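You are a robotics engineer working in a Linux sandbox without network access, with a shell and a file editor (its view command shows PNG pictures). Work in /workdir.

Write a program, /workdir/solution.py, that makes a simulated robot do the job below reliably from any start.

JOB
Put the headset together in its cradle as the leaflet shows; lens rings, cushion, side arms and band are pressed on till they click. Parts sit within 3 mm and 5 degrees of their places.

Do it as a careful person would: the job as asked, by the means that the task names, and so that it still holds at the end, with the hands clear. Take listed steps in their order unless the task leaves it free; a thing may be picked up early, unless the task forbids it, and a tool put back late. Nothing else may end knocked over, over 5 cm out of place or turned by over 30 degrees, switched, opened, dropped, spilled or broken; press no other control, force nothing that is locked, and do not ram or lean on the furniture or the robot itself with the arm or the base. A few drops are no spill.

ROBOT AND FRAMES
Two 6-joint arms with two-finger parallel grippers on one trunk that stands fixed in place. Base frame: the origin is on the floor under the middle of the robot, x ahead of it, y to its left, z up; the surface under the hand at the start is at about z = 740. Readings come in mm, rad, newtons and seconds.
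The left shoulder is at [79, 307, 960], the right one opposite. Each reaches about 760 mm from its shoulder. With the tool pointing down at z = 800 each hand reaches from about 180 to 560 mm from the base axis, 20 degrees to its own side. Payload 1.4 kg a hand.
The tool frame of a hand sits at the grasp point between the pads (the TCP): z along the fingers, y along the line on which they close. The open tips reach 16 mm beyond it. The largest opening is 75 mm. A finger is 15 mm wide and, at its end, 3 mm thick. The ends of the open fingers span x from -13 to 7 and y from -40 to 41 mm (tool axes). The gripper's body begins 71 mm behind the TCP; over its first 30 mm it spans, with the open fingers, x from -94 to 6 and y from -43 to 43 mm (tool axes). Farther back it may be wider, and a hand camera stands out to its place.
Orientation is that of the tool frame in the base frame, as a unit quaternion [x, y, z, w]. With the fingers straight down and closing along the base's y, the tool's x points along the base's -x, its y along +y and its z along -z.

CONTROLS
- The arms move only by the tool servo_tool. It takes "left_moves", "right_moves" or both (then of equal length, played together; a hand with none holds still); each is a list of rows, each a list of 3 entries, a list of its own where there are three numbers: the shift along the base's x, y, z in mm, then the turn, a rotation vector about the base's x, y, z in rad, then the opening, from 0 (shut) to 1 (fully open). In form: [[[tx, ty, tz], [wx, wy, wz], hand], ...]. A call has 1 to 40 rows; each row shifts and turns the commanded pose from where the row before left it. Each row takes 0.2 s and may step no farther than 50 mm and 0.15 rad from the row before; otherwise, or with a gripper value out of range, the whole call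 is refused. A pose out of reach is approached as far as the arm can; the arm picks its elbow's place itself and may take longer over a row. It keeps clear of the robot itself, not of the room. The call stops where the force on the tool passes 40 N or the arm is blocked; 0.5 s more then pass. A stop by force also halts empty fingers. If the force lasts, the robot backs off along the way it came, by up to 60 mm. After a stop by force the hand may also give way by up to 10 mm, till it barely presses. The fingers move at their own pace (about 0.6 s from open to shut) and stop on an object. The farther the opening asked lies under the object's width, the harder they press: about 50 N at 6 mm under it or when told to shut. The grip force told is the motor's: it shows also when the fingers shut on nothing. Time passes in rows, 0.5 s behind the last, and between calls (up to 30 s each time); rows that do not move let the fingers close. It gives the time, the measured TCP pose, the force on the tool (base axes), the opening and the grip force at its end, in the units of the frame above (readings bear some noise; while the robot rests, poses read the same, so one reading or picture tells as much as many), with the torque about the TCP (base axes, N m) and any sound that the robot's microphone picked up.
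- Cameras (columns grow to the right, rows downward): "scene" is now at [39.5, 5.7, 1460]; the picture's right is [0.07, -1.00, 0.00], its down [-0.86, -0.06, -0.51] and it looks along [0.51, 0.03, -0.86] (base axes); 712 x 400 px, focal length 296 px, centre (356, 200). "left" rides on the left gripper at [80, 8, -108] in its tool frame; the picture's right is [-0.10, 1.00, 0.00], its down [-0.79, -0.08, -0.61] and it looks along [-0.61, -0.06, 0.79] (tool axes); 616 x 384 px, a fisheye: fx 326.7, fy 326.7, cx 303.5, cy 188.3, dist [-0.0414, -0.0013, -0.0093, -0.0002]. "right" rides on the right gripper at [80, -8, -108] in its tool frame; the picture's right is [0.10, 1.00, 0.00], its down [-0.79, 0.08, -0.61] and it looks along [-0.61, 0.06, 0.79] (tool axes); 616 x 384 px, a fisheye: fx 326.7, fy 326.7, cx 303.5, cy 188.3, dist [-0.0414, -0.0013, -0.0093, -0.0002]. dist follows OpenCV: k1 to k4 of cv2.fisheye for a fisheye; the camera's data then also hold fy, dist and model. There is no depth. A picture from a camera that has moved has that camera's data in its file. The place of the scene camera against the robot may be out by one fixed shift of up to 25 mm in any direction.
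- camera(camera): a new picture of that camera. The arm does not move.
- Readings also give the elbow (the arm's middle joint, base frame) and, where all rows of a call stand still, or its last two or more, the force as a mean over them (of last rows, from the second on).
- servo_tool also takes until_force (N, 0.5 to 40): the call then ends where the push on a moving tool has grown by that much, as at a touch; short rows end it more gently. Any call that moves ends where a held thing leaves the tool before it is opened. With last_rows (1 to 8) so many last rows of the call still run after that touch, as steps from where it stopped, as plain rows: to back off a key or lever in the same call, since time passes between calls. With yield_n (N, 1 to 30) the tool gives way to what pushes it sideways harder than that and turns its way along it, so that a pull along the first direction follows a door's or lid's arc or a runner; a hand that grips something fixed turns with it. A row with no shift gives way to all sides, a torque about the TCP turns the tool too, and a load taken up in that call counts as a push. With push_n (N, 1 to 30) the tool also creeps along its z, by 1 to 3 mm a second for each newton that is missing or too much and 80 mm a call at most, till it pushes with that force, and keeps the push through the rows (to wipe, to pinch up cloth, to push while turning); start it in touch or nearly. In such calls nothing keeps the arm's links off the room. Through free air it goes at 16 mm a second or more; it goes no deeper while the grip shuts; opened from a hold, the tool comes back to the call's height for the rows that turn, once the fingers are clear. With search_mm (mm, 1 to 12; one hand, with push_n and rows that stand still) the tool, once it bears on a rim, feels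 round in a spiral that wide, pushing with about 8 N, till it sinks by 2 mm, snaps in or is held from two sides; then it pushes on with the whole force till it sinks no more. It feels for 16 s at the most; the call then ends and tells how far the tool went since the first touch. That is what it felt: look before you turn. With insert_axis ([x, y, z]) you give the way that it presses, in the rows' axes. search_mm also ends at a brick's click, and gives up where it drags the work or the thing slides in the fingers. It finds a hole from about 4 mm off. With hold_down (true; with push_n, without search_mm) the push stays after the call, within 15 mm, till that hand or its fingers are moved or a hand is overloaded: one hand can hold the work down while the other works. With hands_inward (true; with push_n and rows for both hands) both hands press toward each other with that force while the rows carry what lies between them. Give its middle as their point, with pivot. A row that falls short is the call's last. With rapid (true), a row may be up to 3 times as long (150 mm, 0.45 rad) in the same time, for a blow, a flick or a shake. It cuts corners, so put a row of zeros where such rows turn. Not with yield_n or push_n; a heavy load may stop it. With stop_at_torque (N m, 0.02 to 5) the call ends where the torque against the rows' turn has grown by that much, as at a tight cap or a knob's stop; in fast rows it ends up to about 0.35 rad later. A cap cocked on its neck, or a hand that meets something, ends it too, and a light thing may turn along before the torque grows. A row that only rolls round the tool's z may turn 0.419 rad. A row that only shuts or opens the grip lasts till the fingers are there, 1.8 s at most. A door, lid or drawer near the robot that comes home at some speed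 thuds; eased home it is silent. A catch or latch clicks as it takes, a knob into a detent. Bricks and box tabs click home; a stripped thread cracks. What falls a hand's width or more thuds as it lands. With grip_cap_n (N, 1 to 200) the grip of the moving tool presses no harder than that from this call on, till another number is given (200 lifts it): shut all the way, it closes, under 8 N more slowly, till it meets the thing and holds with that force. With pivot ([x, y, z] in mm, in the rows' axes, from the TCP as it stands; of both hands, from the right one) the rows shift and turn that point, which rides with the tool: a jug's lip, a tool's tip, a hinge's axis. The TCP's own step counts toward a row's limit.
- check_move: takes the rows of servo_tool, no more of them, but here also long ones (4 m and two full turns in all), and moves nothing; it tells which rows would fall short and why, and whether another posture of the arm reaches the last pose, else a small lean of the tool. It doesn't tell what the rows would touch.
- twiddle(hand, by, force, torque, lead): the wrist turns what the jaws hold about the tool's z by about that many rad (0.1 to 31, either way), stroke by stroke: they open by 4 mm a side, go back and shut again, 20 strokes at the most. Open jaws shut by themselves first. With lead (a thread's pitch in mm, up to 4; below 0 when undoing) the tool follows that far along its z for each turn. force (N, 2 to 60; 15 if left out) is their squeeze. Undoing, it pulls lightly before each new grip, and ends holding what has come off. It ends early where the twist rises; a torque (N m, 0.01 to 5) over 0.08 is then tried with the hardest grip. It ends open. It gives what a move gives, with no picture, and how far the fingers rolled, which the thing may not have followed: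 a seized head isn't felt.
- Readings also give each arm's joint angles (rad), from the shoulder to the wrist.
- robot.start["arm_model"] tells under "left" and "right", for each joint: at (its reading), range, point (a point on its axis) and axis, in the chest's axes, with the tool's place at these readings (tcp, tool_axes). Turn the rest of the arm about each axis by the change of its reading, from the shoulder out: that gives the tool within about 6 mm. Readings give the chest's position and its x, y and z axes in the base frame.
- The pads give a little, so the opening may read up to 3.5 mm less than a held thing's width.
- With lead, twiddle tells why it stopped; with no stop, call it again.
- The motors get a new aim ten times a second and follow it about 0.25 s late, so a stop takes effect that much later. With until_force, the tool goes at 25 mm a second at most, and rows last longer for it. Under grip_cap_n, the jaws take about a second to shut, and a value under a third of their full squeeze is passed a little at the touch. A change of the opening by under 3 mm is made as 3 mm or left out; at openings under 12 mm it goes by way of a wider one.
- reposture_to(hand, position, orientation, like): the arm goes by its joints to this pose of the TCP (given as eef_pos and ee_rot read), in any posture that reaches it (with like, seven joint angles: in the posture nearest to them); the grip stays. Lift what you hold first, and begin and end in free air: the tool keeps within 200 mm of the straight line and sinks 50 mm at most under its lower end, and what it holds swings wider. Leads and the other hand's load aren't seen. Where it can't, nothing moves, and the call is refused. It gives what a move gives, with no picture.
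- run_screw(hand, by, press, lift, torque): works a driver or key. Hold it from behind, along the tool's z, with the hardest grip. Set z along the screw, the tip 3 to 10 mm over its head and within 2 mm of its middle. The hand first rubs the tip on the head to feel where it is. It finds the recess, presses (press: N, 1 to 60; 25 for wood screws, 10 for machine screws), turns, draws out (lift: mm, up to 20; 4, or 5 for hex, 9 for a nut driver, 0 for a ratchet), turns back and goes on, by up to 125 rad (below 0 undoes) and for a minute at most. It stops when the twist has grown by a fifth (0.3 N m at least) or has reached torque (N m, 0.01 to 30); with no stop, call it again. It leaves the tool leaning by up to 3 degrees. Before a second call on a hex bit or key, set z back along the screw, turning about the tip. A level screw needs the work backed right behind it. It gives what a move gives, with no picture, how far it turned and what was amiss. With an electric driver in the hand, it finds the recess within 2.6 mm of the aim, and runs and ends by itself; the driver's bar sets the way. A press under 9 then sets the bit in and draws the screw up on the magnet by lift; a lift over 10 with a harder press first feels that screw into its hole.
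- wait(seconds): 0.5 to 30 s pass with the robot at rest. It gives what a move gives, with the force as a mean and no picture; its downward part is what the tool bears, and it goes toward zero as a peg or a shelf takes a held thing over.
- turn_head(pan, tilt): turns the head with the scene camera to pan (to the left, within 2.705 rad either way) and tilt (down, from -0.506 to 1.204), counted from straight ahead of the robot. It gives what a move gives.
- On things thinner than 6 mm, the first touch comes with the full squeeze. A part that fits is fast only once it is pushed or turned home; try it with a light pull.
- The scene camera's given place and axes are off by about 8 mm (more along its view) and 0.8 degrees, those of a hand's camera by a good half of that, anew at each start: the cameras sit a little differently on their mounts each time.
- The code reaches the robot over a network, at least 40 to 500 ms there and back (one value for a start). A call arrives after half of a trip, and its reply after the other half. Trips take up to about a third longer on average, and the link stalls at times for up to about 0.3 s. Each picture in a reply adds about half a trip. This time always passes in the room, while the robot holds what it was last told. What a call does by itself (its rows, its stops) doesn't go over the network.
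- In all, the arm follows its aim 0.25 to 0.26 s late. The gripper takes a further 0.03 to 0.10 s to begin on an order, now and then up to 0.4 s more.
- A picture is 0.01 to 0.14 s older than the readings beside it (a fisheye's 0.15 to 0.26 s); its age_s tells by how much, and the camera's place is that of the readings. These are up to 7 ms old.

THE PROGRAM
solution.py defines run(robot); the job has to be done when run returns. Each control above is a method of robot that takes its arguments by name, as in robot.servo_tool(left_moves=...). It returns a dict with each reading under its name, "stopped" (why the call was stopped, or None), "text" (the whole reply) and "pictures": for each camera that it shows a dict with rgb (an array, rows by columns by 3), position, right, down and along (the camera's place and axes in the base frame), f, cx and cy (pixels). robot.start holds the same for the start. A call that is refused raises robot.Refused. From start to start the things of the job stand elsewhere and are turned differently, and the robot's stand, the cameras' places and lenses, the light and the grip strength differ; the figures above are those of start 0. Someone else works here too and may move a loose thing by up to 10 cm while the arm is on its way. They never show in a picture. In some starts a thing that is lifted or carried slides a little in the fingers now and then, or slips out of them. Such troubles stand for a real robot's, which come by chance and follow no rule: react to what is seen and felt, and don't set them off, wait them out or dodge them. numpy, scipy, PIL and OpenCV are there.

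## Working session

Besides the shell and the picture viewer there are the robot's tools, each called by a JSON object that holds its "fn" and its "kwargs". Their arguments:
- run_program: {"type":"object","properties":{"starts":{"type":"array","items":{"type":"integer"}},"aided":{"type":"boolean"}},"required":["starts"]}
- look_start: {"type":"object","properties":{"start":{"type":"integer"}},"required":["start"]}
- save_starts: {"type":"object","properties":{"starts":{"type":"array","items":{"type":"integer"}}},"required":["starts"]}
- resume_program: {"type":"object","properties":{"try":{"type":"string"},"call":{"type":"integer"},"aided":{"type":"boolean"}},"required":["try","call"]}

Start 0 reads:
clock: 0.0
left_eef_pos: [301.0, 401.6, 1011.0]
left_ee_rot: [-0.001, 1.0, 0.006, -0.002]
left_contact_force: [0.3, 1.1, -1.2]
left_wrist_torque: [0.01, 0.0, 0.07]
left_width: 74.9
left_finger_force: 0.0
left_joint angles: [-0.335, 0.119, 0.0, 1.576, 1.445, 1.583, -0.333]
left_elbow: [108.9, 317.0, 1221.9]
right_eef_pos: [314.4, -238.3, 984.6]
right_ee_rot: [0.0, 1.0, 0.004, 0.002]
right_contact_force: [-0.5, -0.3, -0.5]
right_wrist_torque: [0.0, 0.0, -0.03]
right_width: 74.9
right_finger_force: 0.0
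right_joint angles: [0.201, 0.119, 0.0, 1.681, 1.337, 1.564, 0.201]
right_elbow: [110.0, -289.9, 1221.9]
chest position: [-0.0, -0.0, 960.2]
chest axes: [[1.0, -0.0004, 0.0], [0.0004, 1.0, 0.0], [0.0, 0.0, 1.0]]
head pan, tilt: [0.066, 1.033]
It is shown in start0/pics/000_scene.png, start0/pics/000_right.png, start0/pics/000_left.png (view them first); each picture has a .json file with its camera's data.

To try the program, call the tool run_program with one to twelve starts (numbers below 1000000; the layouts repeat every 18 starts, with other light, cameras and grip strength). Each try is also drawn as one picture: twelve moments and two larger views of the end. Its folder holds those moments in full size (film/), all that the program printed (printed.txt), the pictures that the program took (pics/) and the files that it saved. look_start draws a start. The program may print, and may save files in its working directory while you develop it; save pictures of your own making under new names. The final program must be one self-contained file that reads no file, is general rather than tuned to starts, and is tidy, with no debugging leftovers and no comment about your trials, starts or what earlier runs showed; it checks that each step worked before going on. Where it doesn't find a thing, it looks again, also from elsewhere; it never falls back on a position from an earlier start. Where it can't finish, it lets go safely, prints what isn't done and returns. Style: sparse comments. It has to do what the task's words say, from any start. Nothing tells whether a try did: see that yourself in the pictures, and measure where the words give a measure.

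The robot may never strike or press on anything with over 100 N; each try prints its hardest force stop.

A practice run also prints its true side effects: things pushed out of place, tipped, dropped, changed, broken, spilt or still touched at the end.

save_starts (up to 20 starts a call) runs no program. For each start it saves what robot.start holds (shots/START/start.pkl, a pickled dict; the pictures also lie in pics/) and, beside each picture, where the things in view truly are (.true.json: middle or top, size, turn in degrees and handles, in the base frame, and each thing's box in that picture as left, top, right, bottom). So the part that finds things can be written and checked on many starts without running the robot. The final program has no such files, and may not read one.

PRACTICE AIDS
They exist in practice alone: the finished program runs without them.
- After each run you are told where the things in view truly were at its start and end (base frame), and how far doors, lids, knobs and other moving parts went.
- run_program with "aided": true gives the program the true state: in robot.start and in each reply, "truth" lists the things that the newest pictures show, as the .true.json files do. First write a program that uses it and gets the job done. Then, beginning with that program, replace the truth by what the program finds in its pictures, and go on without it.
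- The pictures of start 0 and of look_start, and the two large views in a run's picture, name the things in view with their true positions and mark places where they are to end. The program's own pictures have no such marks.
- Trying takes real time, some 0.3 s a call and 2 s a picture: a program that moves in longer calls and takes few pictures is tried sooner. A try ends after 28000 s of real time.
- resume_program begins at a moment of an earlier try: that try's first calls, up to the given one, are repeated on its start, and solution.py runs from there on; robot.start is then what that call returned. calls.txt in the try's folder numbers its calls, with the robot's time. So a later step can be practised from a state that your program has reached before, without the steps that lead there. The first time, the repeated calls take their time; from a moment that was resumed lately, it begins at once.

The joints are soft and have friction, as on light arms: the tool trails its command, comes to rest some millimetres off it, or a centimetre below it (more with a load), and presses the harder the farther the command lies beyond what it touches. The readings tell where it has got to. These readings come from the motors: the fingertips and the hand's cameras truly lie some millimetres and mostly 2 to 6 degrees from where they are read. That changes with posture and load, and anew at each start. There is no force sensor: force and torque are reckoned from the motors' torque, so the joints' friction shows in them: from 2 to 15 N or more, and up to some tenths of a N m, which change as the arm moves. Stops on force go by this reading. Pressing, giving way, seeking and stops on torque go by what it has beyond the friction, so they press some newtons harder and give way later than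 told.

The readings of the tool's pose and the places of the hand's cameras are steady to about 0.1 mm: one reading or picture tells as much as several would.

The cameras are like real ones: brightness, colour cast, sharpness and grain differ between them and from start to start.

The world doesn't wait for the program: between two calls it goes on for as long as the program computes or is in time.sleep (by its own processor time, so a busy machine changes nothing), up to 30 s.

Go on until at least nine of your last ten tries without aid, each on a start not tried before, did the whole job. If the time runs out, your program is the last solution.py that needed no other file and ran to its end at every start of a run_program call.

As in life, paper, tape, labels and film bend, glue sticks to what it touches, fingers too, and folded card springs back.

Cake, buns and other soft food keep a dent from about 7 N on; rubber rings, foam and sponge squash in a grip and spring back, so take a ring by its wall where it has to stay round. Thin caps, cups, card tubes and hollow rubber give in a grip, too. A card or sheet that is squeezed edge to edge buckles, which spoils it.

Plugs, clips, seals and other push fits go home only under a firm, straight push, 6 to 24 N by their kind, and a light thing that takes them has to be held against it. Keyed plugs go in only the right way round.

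```bash
cd /workdir; ls -laR . | head -50; for f in start0/pics/*.json; do echo $f; cat $f; echo; done
```

```text
.:
total 16
drwxr-xr-x  4 agent agent 4096 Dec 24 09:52 .
drwxr-xr-x 22 root  root  4096 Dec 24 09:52 ..
drwxr-xr-x  2 agent agent 4096 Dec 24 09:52 pics
drwxr-xr-x  3 agent agent 4096 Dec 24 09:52 start0

./pics:
total 8
drwxr-xr-x 2 agent agent 4096 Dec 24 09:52 .
drwxr-xr-x 4 agent agent 4096 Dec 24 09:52 ..

./start0:
total 12
drwxr-xr-x 3 agent agent 4096 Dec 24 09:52 .
drwxr-xr-x 4 agent agent 4096 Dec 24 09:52 ..
drwxr-xr-x 2 agent agent 4096 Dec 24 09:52 pics

./start0/pics:
total 1140
drwxr-xr-x 2 agent agent   4096 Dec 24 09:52 .
drwxr-xr-x 3 agent agent   4096 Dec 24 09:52 ..
-rw-r--r-- 1 agent agent    276 Jan  1  1970 000_left.json
-rw-r--r-- 1 agent agent 383352 Jan  1  1970 000_left.png
-rw-r--r-- 1 agent agent    276 Jan  1  1970 000_right.json
-rw-r--r-- 1 agent agent 301728 Jan  1  1970 000_right.png
-rw-r--r-- 1 agent agent    192 Jan  1  1970 000_scene.json
-rw-r--r-- 1 agent agent 458424 Jan  1  1970 000_scene.png
start0/pics/000_left.json
{"position": [220.9, 408.0, 1119.0], "right": [0.0957, 0.9953, 0.0127], "down": [0.7878, -0.0835, 0.6103], "along": [0.6085, -0.0485, -0.7921], "f": 326.7, "cx": 303.5, "cy": 188.3, "fy": 326.7, "dist": [-0.0414, -0.0013, -0.0093, -0.0002], "model": "fisheye", "age_s": 0.202}
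start0/pics/000_right.json
{"position": [234.8, -246.8, 1091.8], "right": [-0.0971, 0.9953, 0.0075], "down": [0.7834, 0.0718, 0.6174], "along": [0.6139, 0.0658, -0.7866], "f": 326.7, "cx": 303.5, "cy": 188.3, "fy": 326.7, "dist": [-0.0414, -0.0013, -0.0093, -0.0002], "model": "fisheye", "age_s": 0.226}
start0/pics/000_scene.json
{"position": [39.5, 5.7, 1460.0], "right": [0.0665, -0.9978, 0.0], "down": [-0.8574, -0.0571, -0.5114], "along": [0.5103, 0.034, -0.8593], "f": 296.1, "cx": 356.0, "cy": 200.0, "age_s": 0.053}
```

View /workdir/start0/pics/000_scene.png

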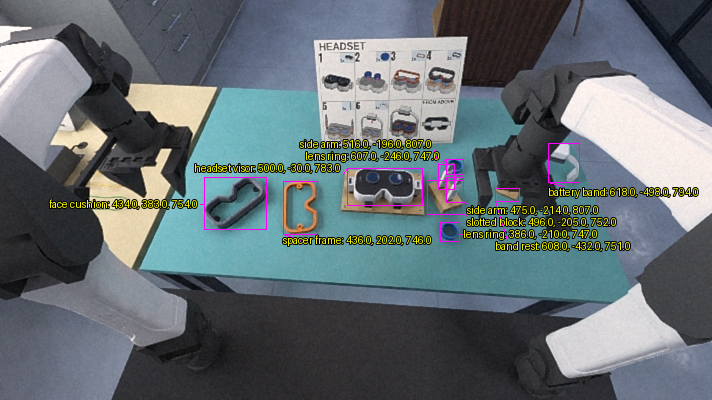

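View /workdir/start0/pics/000_right.png

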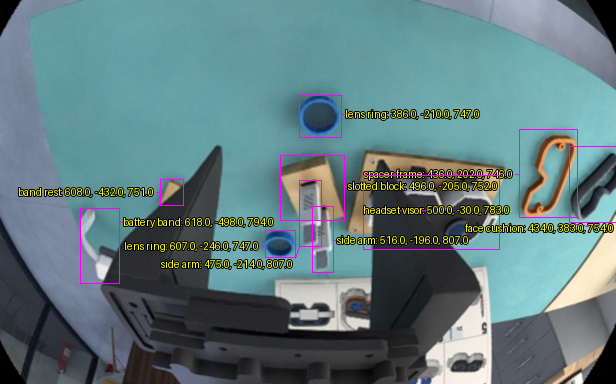

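View /workdir/start0/pics/000_left.png

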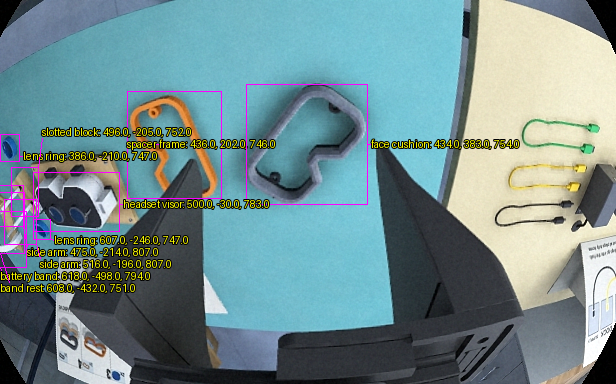

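{"fn": "save_starts", "kwargs": {"starts": [0,1,2,3,4,5,6,7,8,9,10,11,12,13,14,15,16,17]}}

```text
shots/0: start.pkl, pics/000_scene.true.json, pics/000_right.true.json, pics/000_left.true.json
shots/1: start.pkl, pics/000_scene.true.json, pics/000_right.true.json, pics/000_left.true.json
shots/2: start.pkl, pics/000_scene.true.json, pics/000_right.true.json, pics/000_left.true.json
shots/3: start.pkl, pics/000_scene.true.json, pics/000_right.true.json, pics/000_left.true.json
shots/4: start.pkl, pics/000_scene.true.json, pics/000_right.true.json, pics/000_left.true.json
shots/5: start.pkl, pics/000_scene.true.json, pics/000_right.true.json, pics/000_left.true.json
shots/6: start.pkl, pics/000_scene.true.json, pics/000_right.true.json, pics/000_left.true.json
shots/7: start.pkl, pics/000_scene.true.json, pics/000_right.true.json, pics/000_left.true.json
shots/8: start.pkl, pics/000_scene.true.json, pics/000_right.true.json, pics/000_left.true.json
shots/9: start.pkl, pics/000_scene.true.json, pics/000_right.true.json, pics/000_left.true.json
shots/10: start.pkl, pics/000_scene.true.json, pics/000_right.true.json, pics/000_left.true.json
shots/11: start.pkl, pics/000_scene.true.json, pics/000_right.true.json, pics/000_left.true.json
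shots/12: start.pkl, pics/000_scene.true.json, pics/000_right.true.json, pics/000_left.true.json
shots/13: start.pkl, pics/000_scene.true.json, pics/000_right.true.json, pics/000_left.true.json
shots/14: start.pkl, pics/000_scene.true.json, pics/000_right.true.json, pics/000_left.true.json
shots/15: start.pkl, pics/000_scene.true.json, pics/000_right.true.json, pics/000_left.true.json
shots/16: start.pkl, pics/000_scene.true.json, pics/000_right.true.json, pics/000_left.true.json
shots/17: start.pkl, pics/000_scene.true.json, pics/000_right.true.json, pics/000_left.true.json
```

{"fn": "look_start", "kwargs": {"start": 1}}

```text
clock: 0.0
left_eef_pos: [272.2, 27.9, 985.2]
left_ee_rot: [0.002, 1.0, 0.0, 0.004]
left_contact_force: [1.1, -0.7, 0.7]
left_wrist_torque: [-0.01, 0.01, 0.02]
left_width: 75.0
left_finger_force: 0.0
left_joint angles: [0.819, 0.393, 0.0, 1.332, 1.41, 1.578, 0.815]
left_elbow: [143.0, 212.1, 1204.0]
right_eef_pos: [269.2, -287.7, 984.0]
right_ee_rot: [0.0, 1.0, 0.004, 0.001]
right_contact_force: [0.3, -1.0, -0.6]
right_wrist_torque: [0.02, -0.01, 0.0]
right_width: 75.0
right_finger_force: 0.0
right_joint angles: [0.044, -0.073, 0.0, 1.88, 1.333, 1.562, 0.044]
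right_elbow: [60.9, -300.1, 1223.0]
chest position: [0.2, -0.2, 960.0]
chest axes: [[1.0, 0.0, 0.0], [0.0, 1.0, 0.0], [0.0, 0.0, 1.0]]
head pan, tilt: [-0.229, 1.025]
pictures: runs/002_start1/pics/000_scene.png, runs/002_start1/pics/000_right.png, runs/002_start1/pics/000_left.png
```

```bash
cd /workdir; nproc; free -g; python3 -c "
import cv2, numpy, scipy, PIL, sys; print(cv2.__version__, numpy.__version__, scipy.__version__, PIL.__version__, sys.version)"; pip list 2>/dev/null; which gcc g++
```

```text
2
               total        used        free      shared  buff/cache   available
Mem:               3           0           3           0           0           3
Swap:              0           0           0
4.12.0 2.3.5 1.16.1 12.3.0 3.13.15 (main, Aug  5 2026, 12:25:43) [GCC 15.3.0]which: no gcc in (/usr/local/sbin:/usr/local/bin:/usr/sbin:/usr/bin:/sbin:/bin)
which: no g++ in (/usr/local/sbin:/usr/local/bin:/usr/sbin:/usr/bin:/sbin:/bin)
```

View /workdir/runs/002_start1/pics/000_scene.png

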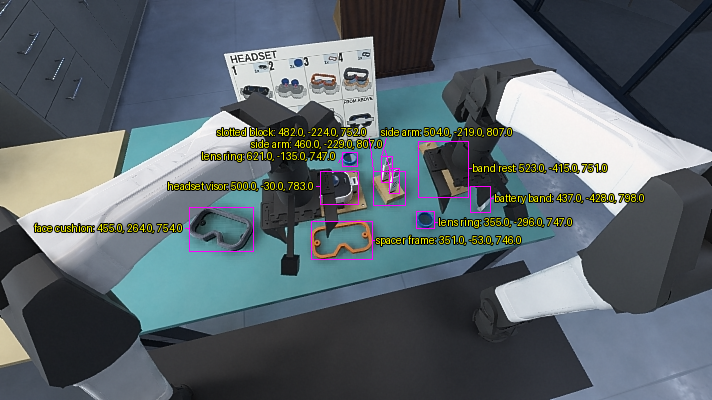

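```bash
cd /workdir; cat shots/0/pics/000_scene.true.json; echo; cat shots/1/pics/000_scene.true.json; echo; python3 -c "
import pickle
d=pickle.load(open('shots/0/start.pkl','rb'))
for k,v in d.items():
    if k=='pictures':
        for c,p in v.items(): print(c,{a:(b if a!='rgb' else b.shape) for a,b in p.items()})
    else: print(k,':',v)
"
```

```text
{"time_s": 0.0, "things": [{"name": "spacer frame", "centre": [436.0, 202.0, 746.0], "size": [162.0, 90.0, 12.0], "yaw": 10.0, "tilt": 0, "foot_top_z": [740.0, 752.0], "box": [283, 181, 317, 234]}, {"name": "lens ring", "centre": [386.0, -210.0, 747.0], "size": [47.0, 47.0, 15.0], "yaw": 65.0, "tilt": 0, "foot_top_z": [740.0, 755.0], "box": [440, 222, 459, 241]}, {"name": "side arm", "centre": [475.0, -214.0, 807.0], "size": [9.0, 24.0, 123.0], "yaw": 24.0, "tilt": 0, "foot_top_z": [746.0, 869.0], "box": [446, 177, 463, 202]}, {"name": "lens ring", "centre": [607.0, -246.0, 747.0], "size": [47.0, 47.0, 15.0], "yaw": 18.0, "tilt": 0, "foot_top_z": [740.0, 755.0], "box": [446, 159, 463, 174]}, {"name": "side arm", "centre": [516.0, -196.0, 807.0], "size": [9.0, 24.0, 123.0], "yaw": 24.0, "tilt": 0, "foot_top_z": [746.0, 869.0], "box": [438, 164, 454, 189]}, {"name": "face cushion", "centre": [434.0, 383.0, 754.0], "size": [165.0, 93.0, 28.0], "yaw": 141.0, "tilt": 0, "foot_top_z": [740.0, 767.0], "box": [204, 177, 266, 229]}, {"name": "battery band", "centre": [618.0, -498.0, 794.0], "size": [201.0, 48.0, 108.0], "yaw": 72.0, "tilt": 0, "foot_top_z": [740.0, 848.0], "box": [548, 143, 579, 182]}, {"name": "slotted block", "centre": [496.0, -205.0, 752.0], "size": [90.0, 60.0, 24.0], "yaw": 24.0, "tilt": 0, "foot_top_z": [740.0, 764.0], "box": [427, 180, 463, 214]}, {"name": "headset visor", "centre": [500.0, -30.0, 783.0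], "size": [204.0, 94.0, 63.0], "yaw": -90.0, "tilt": 0, "foot_top_z": [752.0, 815.0], "box": [347, 168, 422, 205]}, {"name": "band rest", "centre": [608.0, -432.0, 751.0], "size": [216.0, 60.0, 22.0], "yaw": -28.0, "tilt": 0, "foot_top_z": [740.0, 762.0], "box": [495, 188, 519, 201]}]}
{"time_s": 0.0, "things": [{"name": "spacer frame", "centre": [351.0, -53.0, 746.0], "size": [162.0, 90.0, 12.0], "yaw": -92.0, "tilt": 0, "foot_top_z": [740.0, 752.0], "box": [311, 221, 372, 259]}, {"name": "lens ring", "centre": [621.0, -135.0, 747.0], "size": [47.0, 47.0, 15.0], "yaw": -32.0, "tilt": 0, "foot_top_z": [740.0, 755.0], "box": [342, 152, 357, 166]}, {"name": "side arm", "centre": [460.0, -229.0, 807.0], "size": [9.0, 24.0, 123.0], "yaw": 12.0, "tilt": 0, "foot_top_z": [746.0, 869.0], "box": [389, 168, 399, 193]}, {"name": "lens ring", "centre": [355.0, -296.0, 747.0], "size": [47.0, 47.0, 15.0], "yaw": -76.0, "tilt": 0, "foot_top_z": [740.0, 755.0], "box": [416, 211, 434, 228]}, {"name": "side arm", "centre": [504.0, -219.0, 807.0], "size": [9.0, 24.0, 123.0], "yaw": 12.0, "tilt": 0, "foot_top_z": [746.0, 869.0], "box": [381, 156, 392, 182]}, {"name": "face cushion", "centre": [455.0, 264.0, 754.0], "size": [165.0, 93.0, 28.0], "yaw": -122.0, "tilt": 0, "foot_top_z": [740.0, 767.0], "box": [189, 207, 253, 251]}, {"name": "battery band", "centre": [437.0, -428.0, 798.0], "size": [201.0, 48.0, 108.0], "yaw": 29.0, "tilt": 2, "foot_top_z": [740.0, 856.0], "box": [470, 186, 490, 212]}, {"name": "headset visor", "centre": [500.0, -30.0, 783.0], "size": [204.0, 94.0, 63.0], "yaw": -90.0, "tilt": 0, "foot_top_z": [752.0, 815.0], "box": [320, 171, 358, 204]}, {"name": "slotted block", "centre": [482.0, -224.0, 752.0], "size": [90.0, 60.0, 24.0], "yaw": 12.0, "tilt": 0, "foot_top_z":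 [740.0, 764.0], "box": [373, 171, 405, 205]}, {"name": "band rest", "centre": [523.0, -415.0, 751.0], "size": [216.0, 60.0, 22.0], "yaw": 8.0, "tilt": 0, "foot_top_z": [740.0, 762.0], "box": [418, 141, 468, 197]}]}
stopped : None
text : clock: 0.0
left_eef_pos: [301.0, 401.6, 1011.0]
left_ee_rot: [-0.001, 1.0, 0.006, -0.002]
left_contact_force: [0.3, 1.1, -1.2]
left_wrist_torque: [0.01, 0.0, 0.07]
left_width: 74.9
left_finger_force: 0.0
left_joint angles: [-0.335, 0.119, 0.0, 1.576, 1.445, 1.583, -0.333]
left_elbow: [108.9, 317.0, 1221.9]
right_eef_pos: [314.4, -238.3, 984.6]
right_ee_rot: [0.0, 1.0, 0.004, 0.002]
right_contact_force: [-0.5, -0.3, -0.5]
right_wrist_torque: [0.0, 0.0, -0.03]
right_width: 74.9
right_finger_force: 0.0
right_joint angles: [0.201, 0.119, 0.0, 1.681, 1.337, 1.564, 0.201]
right_elbow: [110.0, -289.9, 1221.9]
chest position: [-0.0, -0.0, 960.2]
chest axes: [[1.0, -0.0004, 0.0], [0.0004, 1.0, 0.0], [0.0, 0.0, 1.0]]
head pan, tilt: [0.066, 1.033]
clock : 0.0
left_eef_pos : [301.0, 401.6, 1011.0]
left_ee_rot : [-0.001, 1.0, 0.006, -0.002]
left_contact_force : [0.3, 1.1, -1.2]
left_wrist_torque : [0.01, 0.0, 0.07]
left_width : 74.9
left_finger_force : 0.0
left_joint angles : [-0.335, 0.119, 0.0, 1.576, 1.445, 1.583, -0.333]
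left_elbow : [108.9, 317.0, 1221.9]
right_eef_pos : [314.4, -238.3, 984.6]
right_ee_rot : [0.0, 1.0, 0.004, 0.002]
right_contact_force : [-0.5, -0.3, -0.5]
right_wrist_torque : [0.0, 0.0, -0.03]
right_width : 74.9
right_finger_force : 0.0
right_joint angles : [0.201, 0.119, 0.0, 1.681, 1.337, 1.564, 0.201]
right_elbow : [110.0, -289.9, 1221.9]
chest position : [-0.0, -0.0, 960.2]
chest axes : [[1.0, -0.0004, 0.0], [0.0004, 1.0, 0.0], [0.0, 0.0, 1.0]]
head pan, tilt : [0.066, 1.033]
scene {'position': array([  39.5,    5.7, 1460. ]), 'right': array([ 0.0665, -0.9978,  0.    ]), 'down': array([-0.8574, -0.0571, -0.5114]), 'along': array([ 0.5103,  0.034 , -0.8593]), 'f': 296.1, 'cx': 356.0, 'cy': 200.0, 'age_s': 0.053, 'rgb': (400, 712, 3)}
right {'position': array([ 234.8, -246.8, 1091.8]), 'right': array([-0.0971,  0.9953,  0.0075]), 'down': array([0.7834, 0.0718, 0.6174]), 'along': array([ 0.6139,  0.0658, -0.7866]), 'f': 326.7, 'cx': 303.5, 'cy': 188.3, 'fy': 326.7, 'dist': array([-0.0414, -0.0013, -0.0093, -0.0002]), 'model': 'fisheye', 'age_s': 0.226, 'rgb': (384, 616, 3)}
left {'position': array([ 220.9,  408. , 1119. ]), 'right': array([0.0957, 0.9953, 0.0127]), 'down': array([ 0.7878, -0.0835,  0.6103]), 'along': array([ 0.6085, -0.0485, -0.7921]), 'f': 326.7, 'cx': 303.5, 'cy': 188.3, 'fy': 326.7, 'dist': array([-0.0414, -0.0013, -0.0093, -0.0002]), 'model': 'fisheye', 'age_s': 0.202, 'rgb': (384, 616, 3)}
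arm_model : {'left': {'at': [-0.3358, 0.11938, 0.0, 1.57568, 1.44478, 1.58389, -0.33388], 'range': [[-2.58309, 3.01942], [-1.53589, 2.05949], [0.0, 0.0], [0.03491, 3.05433], [-1.53589, 1.53589], [0.03491, 3.10669], [-2.05949, 2.05949]], 'point': [[60.0, 300.0, -40.9], [78.9, 306.6, 0.0], [78.9, 306.6, 0.0], [108.6, 316.9, 262.1], [345.1, 399.5, 291.3], [382.5, 412.6, 217.4], [345.2, 400.0, 182.0]], 'axis': [[0.0, 0.0, -1.0], [-0.3296, 0.9441, 0.0], [0.0, 0.0, 0.0], [-0.3296, 0.9441, 0.0], [-0.3296, 0.9441, 0.0], [0.9441, 0.3296, 0.0017], [0.0027, -0.0129, 0.9999]], 'slides': [False, False, False, False, False, False, False], 'tcp': [300.8, 401.6, 51.1], 'tool_axes': [[-1.0, -0.002, 0.0027], [-0.002, 0.9999, 0.0129], [-0.0027, 0.0129, -0.9999]]}, 'right': {'at': [0.20054, 0.11886, 0.0, 1.68075, 1.33622, 1.56382, 0.20071], 'range': [[-2.58309, 3.01942], [-1.53589, 2.05949], [0.0, 0.0], [0.03491, 3.05433], [-1.53589, 1.53589], [0.03491, 3.10669], [-2.05949, 2.05949]], 'point': [[60.0, -300.0, -40.9], [79.6, -296.0, 0.0], [79.6, -296.0, 0.0], [110.3, -289.8, 262.1], [357.4, -239.5, 265.0], [396.6, -231.6, 191.3], [358.0, -239.2, 155.7]], 'axis': [[0.0, 0.0, 1.0], [-0.1992, 0.98, 0.0], [0.0, 0.0, 0.0], [-0.1992, 0.98, 0.0], [-0.1992, 0.98, 0.0], [-0.9799, -0.1992, -0.0058], [0.0043, 0.008, -1.0]], 'slides': [False, False, False, False, False, False, False], 'tcp': [314.6, -238.1, 24.6], 'tool_axes': [[-1.0, 0.0001, -0.0043], [0.0001, 1.0, 0.008], [0.0043, 0.008, -1.0]]}}
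```

```bash
cd /workdir; python3 -c "
import json,pickle
for s in range(18):
    seen={}
    for c in ['scene','left','right']:
        t=json.load(open(f'shots/{s}/pics/000_{c}.true.json'))
        for th in t['things']:
            seen[(th['name'],tuple(th['centre']))]=th
    d=pickle.load(open(f'shots/{s}/start.pkl','rb'))
    print('start',s,d['left_eef_pos'],d['right_eef_pos'],d['head pan, tilt'],d['chest position'],d['pictures']['scene']['f'],d['pictures']['left']['f'],d['pictures']['right']['f'])
    for k in sorted(seen):
        th=seen[k]; print('   ',th['name'],th['centre'],th['size'],th['yaw'],th['tilt'],th['foot_top_z'])
"
python3 -c "
from PIL import Image
im=Image.open('/workdir/shots/0/pics/000_scene.png').crop((300,30,480,150)).resize((1440,960),Image.LANCZOS); im.save('/workdir/pics/leaf.png')
W=Image.new('RGB',(712*2,400*3))
for k in range(3):
  for i in range(6):
    W.paste(Image.open(f'/workdir/shots/{k*6+i}/pics/000_scene.png'),((i%2)*712,(i//2)*400))
  W.save(f'/workdir/pics/sc{k}.png')
"
```

```text
start 0 [301.0, 401.6, 1011.0] [314.4, -238.3, 984.6] [0.066, 1.033] [-0.0, -0.0, 960.2] 296.1 326.7 326.7
    band rest [608.0, -432.0, 751.0] [216.0, 60.0, 22.0] -28.0 0 [740.0, 762.0]
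    battery band [618.0, -498.0, 794.0] [201.0, 48.0, 108.0] 72.0 0 [740.0, 848.0]
    face cushion [434.0, 383.0, 754.0] [165.0, 93.0, 28.0] 141.0 0 [740.0, 767.0]
    headset visor [500.0, -30.0, 783.0] [204.0, 94.0, 63.0] -90.0 0 [752.0, 815.0]
    lens ring [386.0, -210.0, 747.0] [47.0, 47.0, 15.0] 65.0 0 [740.0, 755.0]
    lens ring [607.0, -246.0, 747.0] [47.0, 47.0, 15.0] 18.0 0 [740.0, 755.0]
    side arm [475.0, -214.0, 807.0] [9.0, 24.0, 123.0] 24.0 0 [746.0, 869.0]
    side arm [516.0, -196.0, 807.0] [9.0, 24.0, 123.0] 24.0 0 [746.0, 869.0]
    slotted block [496.0, -205.0, 752.0] [90.0, 60.0, 24.0] 24.0 0 [740.0, 764.0]
    spacer frame [436.0, 202.0, 746.0] [162.0, 90.0, 12.0] 10.0 0 [740.0, 752.0]
start 1 [272.2, 27.9, 985.2] [269.2, -287.7, 984.0] [-0.229, 1.025] [0.2, -0.2, 960.0] 284.1 326.7 326.7
    band rest [523.0, -415.0, 751.0] [216.0, 60.0, 22.0] 8.0 0 [740.0, 762.0]
    battery band [437.0, -428.0, 798.0] [201.0, 48.0, 108.0] 29.0 2 [740.0, 856.0]
    face cushion [455.0, 264.0, 754.0] [165.0, 93.0, 28.0] -122.0 0 [740.0, 767.0]
    headset visor [500.0, -30.0, 783.0] [204.0, 94.0, 63.0] -90.0 0 [752.0, 815.0]
    lens ring [355.0, -296.0, 747.0] [47.0, 47.0, 15.0] -76.0 0 [740.0, 755.0]
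    lens ring [621.0, -135.0, 747.0] [47.0, 47.0, 15.0] -32.0 0 [740.0, 755.0]
    side arm [460.0, -229.0, 807.0] [9.0, 24.0, 123.0] 12.0 0 [746.0, 869.0]
    side arm [504.0, -219.0, 807.0] [9.0, 24.0, 123.0] 12.0 0 [746.0, 869.0]
    slotted block [482.0, -224.0, 752.0] [90.0, 60.0, 24.0] 12.0 0 [740.0, 764.0]
    spacer frame [351.0, -53.0, 746.0] [162.0, 90.0, 12.0] -92.0 0 [740.0, 752.0]
start 2 [299.2, 399.6, 980.0] [339.7, -263.2, 984.6] [0.03, 1.028] [-0.1, 0.1, 959.9] 293.9 326.7 326.7
    band rest [540.0, -377.0, 751.0] [216.0, 60.0, 22.0] 20.0 0 [740.0, 762.0]
    battery band [511.0, -438.0, 794.0] [201.0, 48.0, 108.0] 88.0 0 [740.0, 848.0]
    face cushion [572.0, 365.0, 754.0] [165.0, 93.0, 28.0] -1.0 0 [740.0, 767.0]
    headset visor [500.0, 20.0, 783.0] [204.0, 94.0, 63.0] -90.0 0 [752.0, 815.0]
    lens ring [360.0, 39.0, 747.0] [47.0, 47.0, 15.0] 110.0 0 [740.0, 755.0]
    lens ring [561.0, -260.0, 747.0] [47.0, 47.0, 15.0] -85.0 0 [740.0, 755.0]
    side arm [358.0, -235.0, 807.0] [9.0, 24.0, 123.0] 23.0 0 [746.0, 869.0]
    side arm [400.0, -217.0, 807.0] [9.0, 24.0, 123.0] 23.0 0 [746.0, 869.0]
    slotted block [379.0, -226.0, 752.0] [90.0, 60.0, 24.0] 23.0 0 [740.0, 764.0]
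    spacer frame [568.0, 189.0, 746.0] [162.0, 90.0, 12.0] -175.0 0 [740.0, 752.0]
start 3 [274.4, 449.5, 981.9] [299.7, -143.3, 984.2] [0.236, 1.08] [-0.0, -0.1, 960.1] 305.6 326.7 326.7
    band rest [512.0, -286.0, 751.0] [216.0, 60.0, 22.0] -1.0 0 [740.0, 762.0]
    battery band [596.0, -338.0, 794.0] [201.0, 48.0, 108.0] 83.0 0 [740.0, 848.0]
    face cushion [398.0, 457.0, 754.0] [165.0, 93.0, 28.0] 59.0 0 [740.0, 767.0]
    headset visor [500.0, 70.0, 783.0] [204.0, 94.0, 63.0] -90.0 0 [752.0, 815.0]
    lens ring [353.0, -172.0, 747.0] [47.0, 47.0, 15.0] 175.0 0 [740.0, 755.0]
    lens ring [360.0, 43.0, 747.0] [47.0, 47.0, 15.0] -122.0 0 [740.0, 755.0]
    side arm [482.0, -81.0, 807.0] [9.0, 24.0, 123.0] 1.0 0 [746.0, 869.0]
    side arm [527.0, -80.0, 807.0] [9.0, 24.0, 123.0] 1.0 0 [746.0, 869.0]
    slotted block [505.0, -81.0, 752.0] [90.0, 60.0, 24.0] 1.0 0 [740.0, 764.0]
    spacer frame [377.0, 256.0, 746.0] [162.0, 90.0, 12.0] 10.0 0 [740.0, 752.0]
start 4 [257.7, 93.2, 1012.8] [242.5, -484.6, 1028.4] [0.272, 1.105] [-0.2, -0.0, 960.1] 257.0 326.7 326.7
    battery band [602.0, -368.0, 798.0] [201.0, 48.0, 108.0] 173.0 2 [740.0, 856.0]
    face cushion [517.0, 444.0, 754.0] [165.0, 93.0, 28.0] 1.0 0 [740.0, 767.0]
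    headset visor [500.0, 70.0, 783.0] [204.0, 94.0, 63.0] -90.0 0 [752.0, 815.0]
    lens ring [384.0, 25.0, 747.0] [47.0, 47.0, 15.0] 126.0 0 [740.0, 755.0]
    lens ring [643.0, -197.0, 747.0] [47.0, 47.0, 15.0] 0.0 0 [740.0, 755.0]
    side arm [470.0, -130.0, 807.0] [9.0, 24.0, 123.0] -40.0 0 [746.0, 869.0]
    side arm [505.0, -158.0, 807.0] [9.0, 24.0, 123.0] -40.0 0 [746.0, 869.0]
    slotted block [487.0, -144.0, 752.0] [90.0, 60.0, 24.0] -40.0 0 [740.0, 764.0]
    spacer frame [383.0, 305.0, 746.0] [162.0, 90.0, 12.0] -161.0 0 [740.0, 752.0]
start 5 [316.1, 104.5, 985.4] [355.2, -237.7, 984.3] [-0.045, 1.044] [-0.0, 0.0, 960.1] 302.0 326.7 326.7
    band rest [461.0, -265.0, 751.0] [216.0, 60.0, 22.0] 10.0 0 [740.0, 762.0]
    battery band [433.0, -320.0, 798.0] [201.0, 48.0, 108.0] -148.0 2 [740.0, 856.0]
    face cushion [396.0, 526.0, 754.0] [165.0, 93.0, 28.0] 90.0 0 [740.0, 767.0]
    headset visor [500.0, 120.0, 783.0] [204.0, 94.0, 63.0] -90.0 0 [752.0, 815.0]
    lens ring [403.0, -11.0, 747.0] [47.0, 47.0, 15.0] 5.0 0 [740.0, 755.0]
    lens ring [518.0, -25.0, 747.0] [47.0, 47.0, 15.0] 179.0 0 [740.0, 755.0]
    side arm [462.0, -159.0, 807.0] [9.0, 24.0, 123.0] -1.0 0 [746.0, 869.0]
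    side arm [507.0, -159.0, 807.0] [9.0, 24.0, 123.0] -1.0 0 [746.0, 869.0]
    slotted block [485.0, -159.0, 752.0] [90.0, 60.0, 24.0] -1.0 0 [740.0, 764.0]
    spacer frame [357.0, 230.0, 746.0] [162.0, 90.0, 12.0] -83.0 0 [740.0, 752.0]
start 6 [271.5, 34.5, 985.2] [225.5, -498.9, 982.9] [-0.183, 0.974] [0.2, 0.2, 959.8] 255.2 326.7 326.7
    band rest [392.0, -365.0, 751.0] [216.0, 60.0, 22.0] 2.0 0 [740.0, 762.0]
    battery band [459.0, -422.0, 798.0] [201.0, 48.0, 108.0] -29.0 2 [740.0, 856.0]
    face cushion [398.0, 390.0, 754.0] [165.0, 93.0, 28.0] -111.0 0 [740.0, 767.0]
    headset visor [500.0, 20.0, 783.0] [204.0, 94.0, 63.0] -90.0 0 [752.0, 815.0]
    leaflet [693.0, -2.0, 873.0] [420.0, 193.0, 265.0] -92.0 0 [740.0, 1005.0]
    lens ring [303.0, -174.0, 747.0] [47.0, 47.0, 15.0] 89.0 0 [740.0, 755.0]
    lens ring [399.0, 57.0, 747.0] [47.0, 47.0, 15.0] 131.0 0 [740.0, 755.0]
    side arm [474.0, -168.0, 807.0] [9.0, 24.0, 123.0] 31.0 0 [746.0, 869.0]
    side arm [513.0, -145.0, 807.0] [9.0, 24.0, 123.0] 31.0 0 [746.0, 869.0]
    slotted block [494.0, -156.0, 752.0] [90.0, 60.0, 24.0] 31.0 0 [740.0, 764.0]
    spacer frame [474.0, 222.0, 746.0] [162.0, 90.0, 12.0] -4.0 0 [740.0, 752.0]
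start 7 [257.9, 92.8, 1020.7] [314.7, -107.1, 984.0] [0.026, 1.011] [0.0, 0.2, 960.0] 328.5 326.7 326.7
    band rest [402.0, -290.0, 751.0] [216.0, 60.0, 22.0] 8.0 0 [740.0, 762.0]
    battery band [382.0, -345.0, 798.0] [201.0, 48.0, 108.0] -146.0 2 [740.0, 856.0]
    face cushion [401.0, 487.0, 754.0] [165.0, 93.0, 28.0] 8.0 0 [740.0, 767.0]
    headset visor [500.0, 120.0, 783.0] [204.0, 94.0, 63.0] -90.0 0 [752.0, 815.0]
    lens ring [369.0, -2.0, 747.0] [47.0, 47.0, 15.0] 7.0 0 [740.0, 755.0]
    lens ring [502.0, -25.0, 747.0] [47.0, 47.0, 15.0] -96.0 0 [740.0, 755.0]
    side arm [576.0, -66.0, 807.0] [9.0, 24.0, 123.0] 13.0 0 [746.0, 869.0]
    side arm [620.0, -56.0, 807.0] [9.0, 24.0, 123.0] 13.0 0 [746.0, 869.0]
    slotted block [598.0, -61.0, 752.0] [90.0, 60.0, 24.0] 13.0 0 [740.0, 764.0]
    spacer frame [459.0, 309.0, 746.0] [162.0, 90.0, 12.0] 1.0 0 [740.0, 752.0]
start 8 [294.1, 417.0, 1019.1] [296.4, -261.2, 984.3] [-0.038, 1.025] [-0.2, 0.1, 959.9] 310.1 326.7 326.7
    band rest [564.0, -393.0, 751.0] [216.0, 60.0, 22.0] -20.0 0 [740.0, 762.0]
    battery band [508.0, -394.0, 798.0] [201.0, 48.0, 108.0] -7.0 2 [740.0, 856.0]
    face cushion [598.0, 448.0, 754.0] [165.0, 93.0, 28.0] -5.0 0 [740.0, 767.0]
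    headset visor [550.0, 20.0, 783.0] [204.0, 94.0, 63.0] -90.0 0 [752.0, 815.0]
    lens ring [360.0, 84.0, 747.0] [47.0, 47.0, 15.0] 128.0 0 [740.0, 755.0]
    lens ring [404.0, 5.0, 747.0] [47.0, 47.0, 15.0] -84.0 0 [740.0, 755.0]
    side arm [397.0, -192.0, 807.0] [9.0, 24.0, 123.0] -16.0 0 [746.0, 869.0]
    side arm [441.0, -205.0, 807.0] [9.0, 24.0, 123.0] -16.0 0 [746.0, 869.0]
    slotted block [419.0, -198.0, 752.0] [90.0, 60.0, 24.0] -16.0 0 [740.0, 764.0]
    spacer frame [610.0, 219.0, 746.0] [162.0, 90.0, 12.0] -2.0 0 [740.0, 752.0]
start 9 [254.4, 101.8, 1020.9] [315.3, -106.3, 984.6] [0.187, 1.033] [0.2, 0.1, 960.0] 267.5 326.7 326.7
    band rest [508.0, -249.0, 751.0] [216.0, 60.0, 22.0] -5.0 0 [740.0, 762.0]
    battery band [442.0, -251.0, 798.0] [201.0, 48.0, 108.0] -15.0 2 [740.0, 856.0]
    face cushion [380.0, 583.0, 754.0] [165.0, 93.0, 28.0] -76.0 0 [740.0, 767.0]
    headset visor [500.0, 170.0, 783.0] [204.0, 94.0, 63.0] -90.0 0 [752.0, 815.0]
    lens ring [481.0, -16.0, 747.0] [47.0, 47.0, 15.0] -96.0 0 [740.0, 755.0]
    lens ring [600.0, -138.0, 747.0] [47.0, 47.0, 15.0] 68.0 0 [740.0, 755.0]
    side arm [562.0, -4.0, 807.0] [9.0, 24.0, 123.0] 18.0 0 [746.0, 869.0]
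    side arm [605.0, 9.0, 807.0] [9.0, 24.0, 123.0] 18.0 0 [746.0, 869.0]
    slotted block [584.0, 3.0, 752.0] [90.0, 60.0, 24.0] 18.0 0 [740.0, 764.0]
    spacer frame [345.0, 161.0, 746.0] [162.0, 90.0, 12.0] 166.0 0 [740.0, 752.0]
start 10 [315.1, 111.0, 985.1] [280.1, -181.9, 1022.1] [-0.202, 1.056] [0.1, -0.1, 959.8] 242.1 326.7 326.7
    band rest [541.0, -256.0, 751.0] [216.0, 60.0, 22.0] 6.0 0 [740.0, 762.0]
    battery band [459.0, -285.0, 798.0] [201.0, 48.0, 108.0] 39.0 2 [740.0, 856.0]
    face cushion [563.0, 450.0, 754.0] [165.0, 93.0, 28.0] 89.0 0 [740.0, 767.0]
    headset visor [550.0, 120.0, 783.0] [204.0, 94.0, 63.0] -90.0 0 [752.0, 815.0]
    lens ring [405.0, -109.0, 747.0] [47.0, 47.0, 15.0] 50.0 0 [740.0, 755.0]
    lens ring [497.0, -52.0, 747.0] [47.0, 47.0, 15.0] 125.0 0 [740.0, 755.0]
    side arm [481.0, -164.0, 807.0] [9.0, 24.0, 123.0] -1.0 0 [746.0, 869.0]
    side arm [526.0, -164.0, 807.0] [9.0, 24.0, 123.0] -1.0 0 [746.0, 869.0]
    slotted block [504.0, -164.0, 752.0] [90.0, 60.0, 24.0] -1.0 0 [740.0, 764.0]
    spacer frame [380.0, 255.0, 746.0] [162.0, 90.0, 12.0] -104.0 0 [740.0, 752.0]
start 11 [309.3, 125.4, 985.2] [309.3, -126.0, 984.3] [-0.014, 0.958] [-0.2, -0.2, 960.1] 265.2 326.7 326.7
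    band rest [561.0, -235.0, 751.0] [216.0, 60.0, 22.0] -29.0 0 [740.0, 762.0]
    battery band [505.0, -285.0, 798.0] [201.0, 48.0, 108.0] 81.0 2 [740.0, 856.0]
    face cushion [559.0, 422.0, 754.0] [165.0, 93.0, 28.0] 12.0 0 [740.0, 767.0]
    headset visor [500.0, 170.0, 783.0] [204.0, 94.0, 63.0] -90.0 0 [752.0, 815.0]
    lens ring [334.0, -116.0, 747.0] [47.0, 47.0, 15.0] -20.0 0 [740.0, 755.0]
    lens ring [360.0, 102.0, 747.0] [47.0, 47.0, 15.0] 158.0 0 [740.0, 755.0]
    side arm [476.0, -5.0, 807.0] [9.0, 24.0, 123.0] -28.0 0 [746.0, 869.0]
    side arm [516.0, -27.0, 807.0] [9.0, 24.0, 123.0] -28.0 0 [746.0, 869.0]
    slotted block [496.0, -16.0, 752.0] [90.0, 60.0, 24.0] -28.0 0 [740.0, 764.0]
    spacer frame [359.0, 318.0, 746.0] [162.0, 90.0, 12.0] -119.0 0 [740.0, 752.0]
start 12 [289.7, 421.7, 981.7] [228.2, -496.5, 983.8] [0.009, 1.049] [0.0, -0.1, 960.1] 267.7 326.7 326.7
    band rest [480.0, -305.0, 751.0] [216.0, 60.0, 22.0] 0.0 0 [740.0, 762.0]
    battery band [589.0, -352.0, 794.0] [201.0, 48.0, 108.0] -126.0 0 [740.0, 848.0]
    face cushion [362.0, 450.0, 754.0] [165.0, 93.0, 28.0] 175.0 0 [740.0, 767.0]
    lens ring [309.0, -36.0, 747.0] [47.0, 47.0, 15.0] -104.0 0 [740.0, 755.0]
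    lens ring [492.0, -90.0, 747.0] [47.0, 47.0, 15.0] 127.0 0 [740.0, 755.0]
    side arm [363.0, -221.0, 807.0] [9.0, 24.0, 123.0] 11.0 0 [746.0, 869.0]
    side arm [407.0, -212.0, 807.0] [9.0, 24.0, 123.0] 11.0 0 [746.0, 869.0]
    slotted block [385.0, -217.0, 752.0] [90.0, 60.0, 24.0] 11.0 0 [740.0, 764.0]
    spacer frame [444.0, 273.0, 746.0] [162.0, 90.0, 12.0] -177.0 0 [740.0, 752.0]
start 13 [285.8, 429.7, 981.5] [235.1, -491.7, 1015.9] [-0.073, 0.944] [0.1, 0.2, 960.3] 324.9 326.7 326.7
    battery band [549.0, -342.0, 798.0] [201.0, 48.0, 108.0] 172.0 2 [740.0, 856.0]
    face cushion [699.0, 381.0, 754.0] [165.0, 93.0, 28.0] 141.0 0 [740.0, 767.0]
    lens ring [397.0, -18.0, 747.0] [47.0, 47.0, 15.0] 178.0 0 [740.0, 755.0]
    lens ring [458.0, 143.0, 747.0] [47.0, 47.0, 15.0] 152.0 0 [740.0, 755.0]
    side arm [468.0, -215.0, 807.0] [9.0, 24.0, 123.0] -17.0 0 [746.0, 869.0]
    side arm [511.0, -228.0, 807.0] [9.0, 24.0, 123.0] -17.0 0 [746.0, 869.0]
    spacer frame [484.0, 305.0, 746.0] [162.0, 90.0, 12.0] 161.0 0 [740.0, 752.0]
start 14 [287.5, 425.2, 981.2] [231.4, -493.8, 983.0] [-0.031, 0.956] [0.1, 0.0, 960.0] 292.3 326.7 326.7
    battery band [682.0, -401.0, 798.0] [201.0, 48.0, 108.0] 108.0 2 [740.0, 856.0]
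    face cushion [467.0, 446.0, 754.0] [165.0, 93.0, 28.0] -117.0 0 [740.0, 767.0]
    lens ring [433.0, -47.0, 747.0] [47.0, 47.0, 15.0] 174.0 0 [740.0, 755.0]
    lens ring [470.0, 95.0, 747.0] [47.0, 47.0, 15.0] -167.0 0 [740.0, 755.0]
    side arm [450.0, -196.0, 807.0] [9.0, 24.0, 123.0] -12.0 0 [746.0, 869.0]
    side arm [494.0, -205.0, 807.0] [9.0, 24.0, 123.0] -12.0 0 [746.0, 869.0]
    slotted block [472.0, -200.0, 752.0] [90.0, 60.0, 24.0] -12.0 0 [740.0, 764.0]
    spacer frame [546.0, 252.0, 746.0] [162.0, 90.0, 12.0] -11.0 0 [740.0, 752.0]
start 15 [305.4, 134.2, 984.9] [303.3, -138.1, 1012.3] [0.215, 1.042] [-0.1, 0.2, 959.9] 271.7 326.7 326.7
    band rest [529.0, -192.0, 751.0] [216.0, 60.0, 22.0] 2.0 0 [740.0, 762.0]
    battery band [560.0, -268.0, 798.0] [201.0, 48.0, 108.0] 149.0 2 [740.0, 856.0]
    face cushion [396.0, 540.0, 754.0] [165.0, 93.0, 28.0] -139.0 0 [740.0, 767.0]
    headset visor [500.0, 170.0, 783.0] [204.0, 94.0, 63.0] -90.0 0 [752.0, 815.0]
    leaflet [714.0, 165.0, 873.0] [420.0, 193.0, 265.0] -83.0 0 [740.0, 1005.0]
    lens ring [333.0, 193.0, 747.0] [47.0, 47.0, 15.0] 153.0 0 [740.0, 755.0]
    lens ring [365.0, -26.0, 747.0] [47.0, 47.0, 15.0] 84.0 0 [740.0, 755.0]
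    side arm [496.0, -71.0, 807.0] [9.0, 24.0, 123.0] 12.0 0 [746.0, 869.0]
    side arm [540.0, -62.0, 807.0] [9.0, 24.0, 123.0] 12.0 0 [746.0, 869.0]
    slotted block [518.0, -66.0, 752.0] [90.0, 60.0, 24.0] 12.0 0 [740.0, 764.0]
    spacer frame [370.0, 372.0, 746.0] [162.0, 90.0, 12.0] -175.0 0 [740.0, 752.0]
start 16 [269.6, 47.1, 985.0] [315.1, -236.9, 984.7] [0.093, 0.897] [0.1, 0.2, 959.9] 262.5 326.7 326.7
    band rest [480.0, -305.0, 751.0] [216.0, 60.0, 22.0] 0.0 0 [740.0, 762.0]
    battery band [511.0, -400.0, 798.0] [201.0, 48.0, 108.0] -130.0 2 [740.0, 856.0]
    face cushion [512.0, 427.0, 754.0] [165.0, 93.0, 28.0] -27.0 0 [740.0, 767.0]
    headset visor [500.0, 70.0, 783.0] [204.0, 94.0, 63.0] -90.0 0 [752.0, 815.0]
    lens ring [347.0, -26.0, 747.0] [47.0, 47.0, 15.0] 130.0 0 [740.0, 755.0]
    lens ring [539.0, -96.0, 747.0] [47.0, 47.0, 15.0] -40.0 0 [740.0, 755.0]
    side arm [400.0, -197.0, 807.0] [9.0, 24.0, 123.0] -15.0 0 [746.0, 869.0]
    side arm [443.0, -208.0, 807.0] [9.0, 24.0, 123.0] -15.0 0 [746.0, 869.0]
    slotted block [422.0, -203.0, 752.0] [90.0, 60.0, 24.0] -15.0 0 [740.0, 764.0]
    spacer frame [459.0, 261.0, 746.0] [162.0, 90.0, 12.0] -20.0 0 [740.0, 752.0]
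start 17 [263.7, 67.6, 985.1] [330.2, -213.9, 984.4] [-0.099, 1.063] [-0.0, 0.1, 960.1] 272.8 326.7 326.7
    band rest [396.0, -325.0, 751.0] [216.0, 60.0, 22.0] 26.0 0 [740.0, 762.0]
    battery band [394.0, -383.0, 794.0] [201.0, 48.0, 108.0] -171.0 0 [740.0, 848.0]
    face cushion [467.0, 413.0, 754.0] [165.0, 93.0, 28.0] 14.0 0 [740.0, 767.0]
    headset visor [500.0, 70.0, 783.0] [204.0, 94.0, 63.0] -90.0 0 [752.0, 815.0]
    lens ring [354.0, -97.0, 747.0] [47.0, 47.0, 15.0] 66.0 0 [740.0, 755.0]
    lens ring [603.0, -77.0, 747.0] [47.0, 47.0, 15.0] 2.0 0 [740.0, 755.0]
    side arm [471.0, -132.0, 807.0] [9.0, 24.0, 123.0] 21.0 0 [746.0, 869.0]
    side arm [513.0, -116.0, 807.0] [9.0, 24.0, 123.0] 21.0 0 [746.0, 869.0]
    slotted block [492.0, -124.0, 752.0] [90.0, 60.0, 24.0] 21.0 0 [740.0, 764.0]
    spacer frame [369.0, 193.0, 746.0] [162.0, 90.0, 12.0] 83.0 0 [740.0, 752.0]
```

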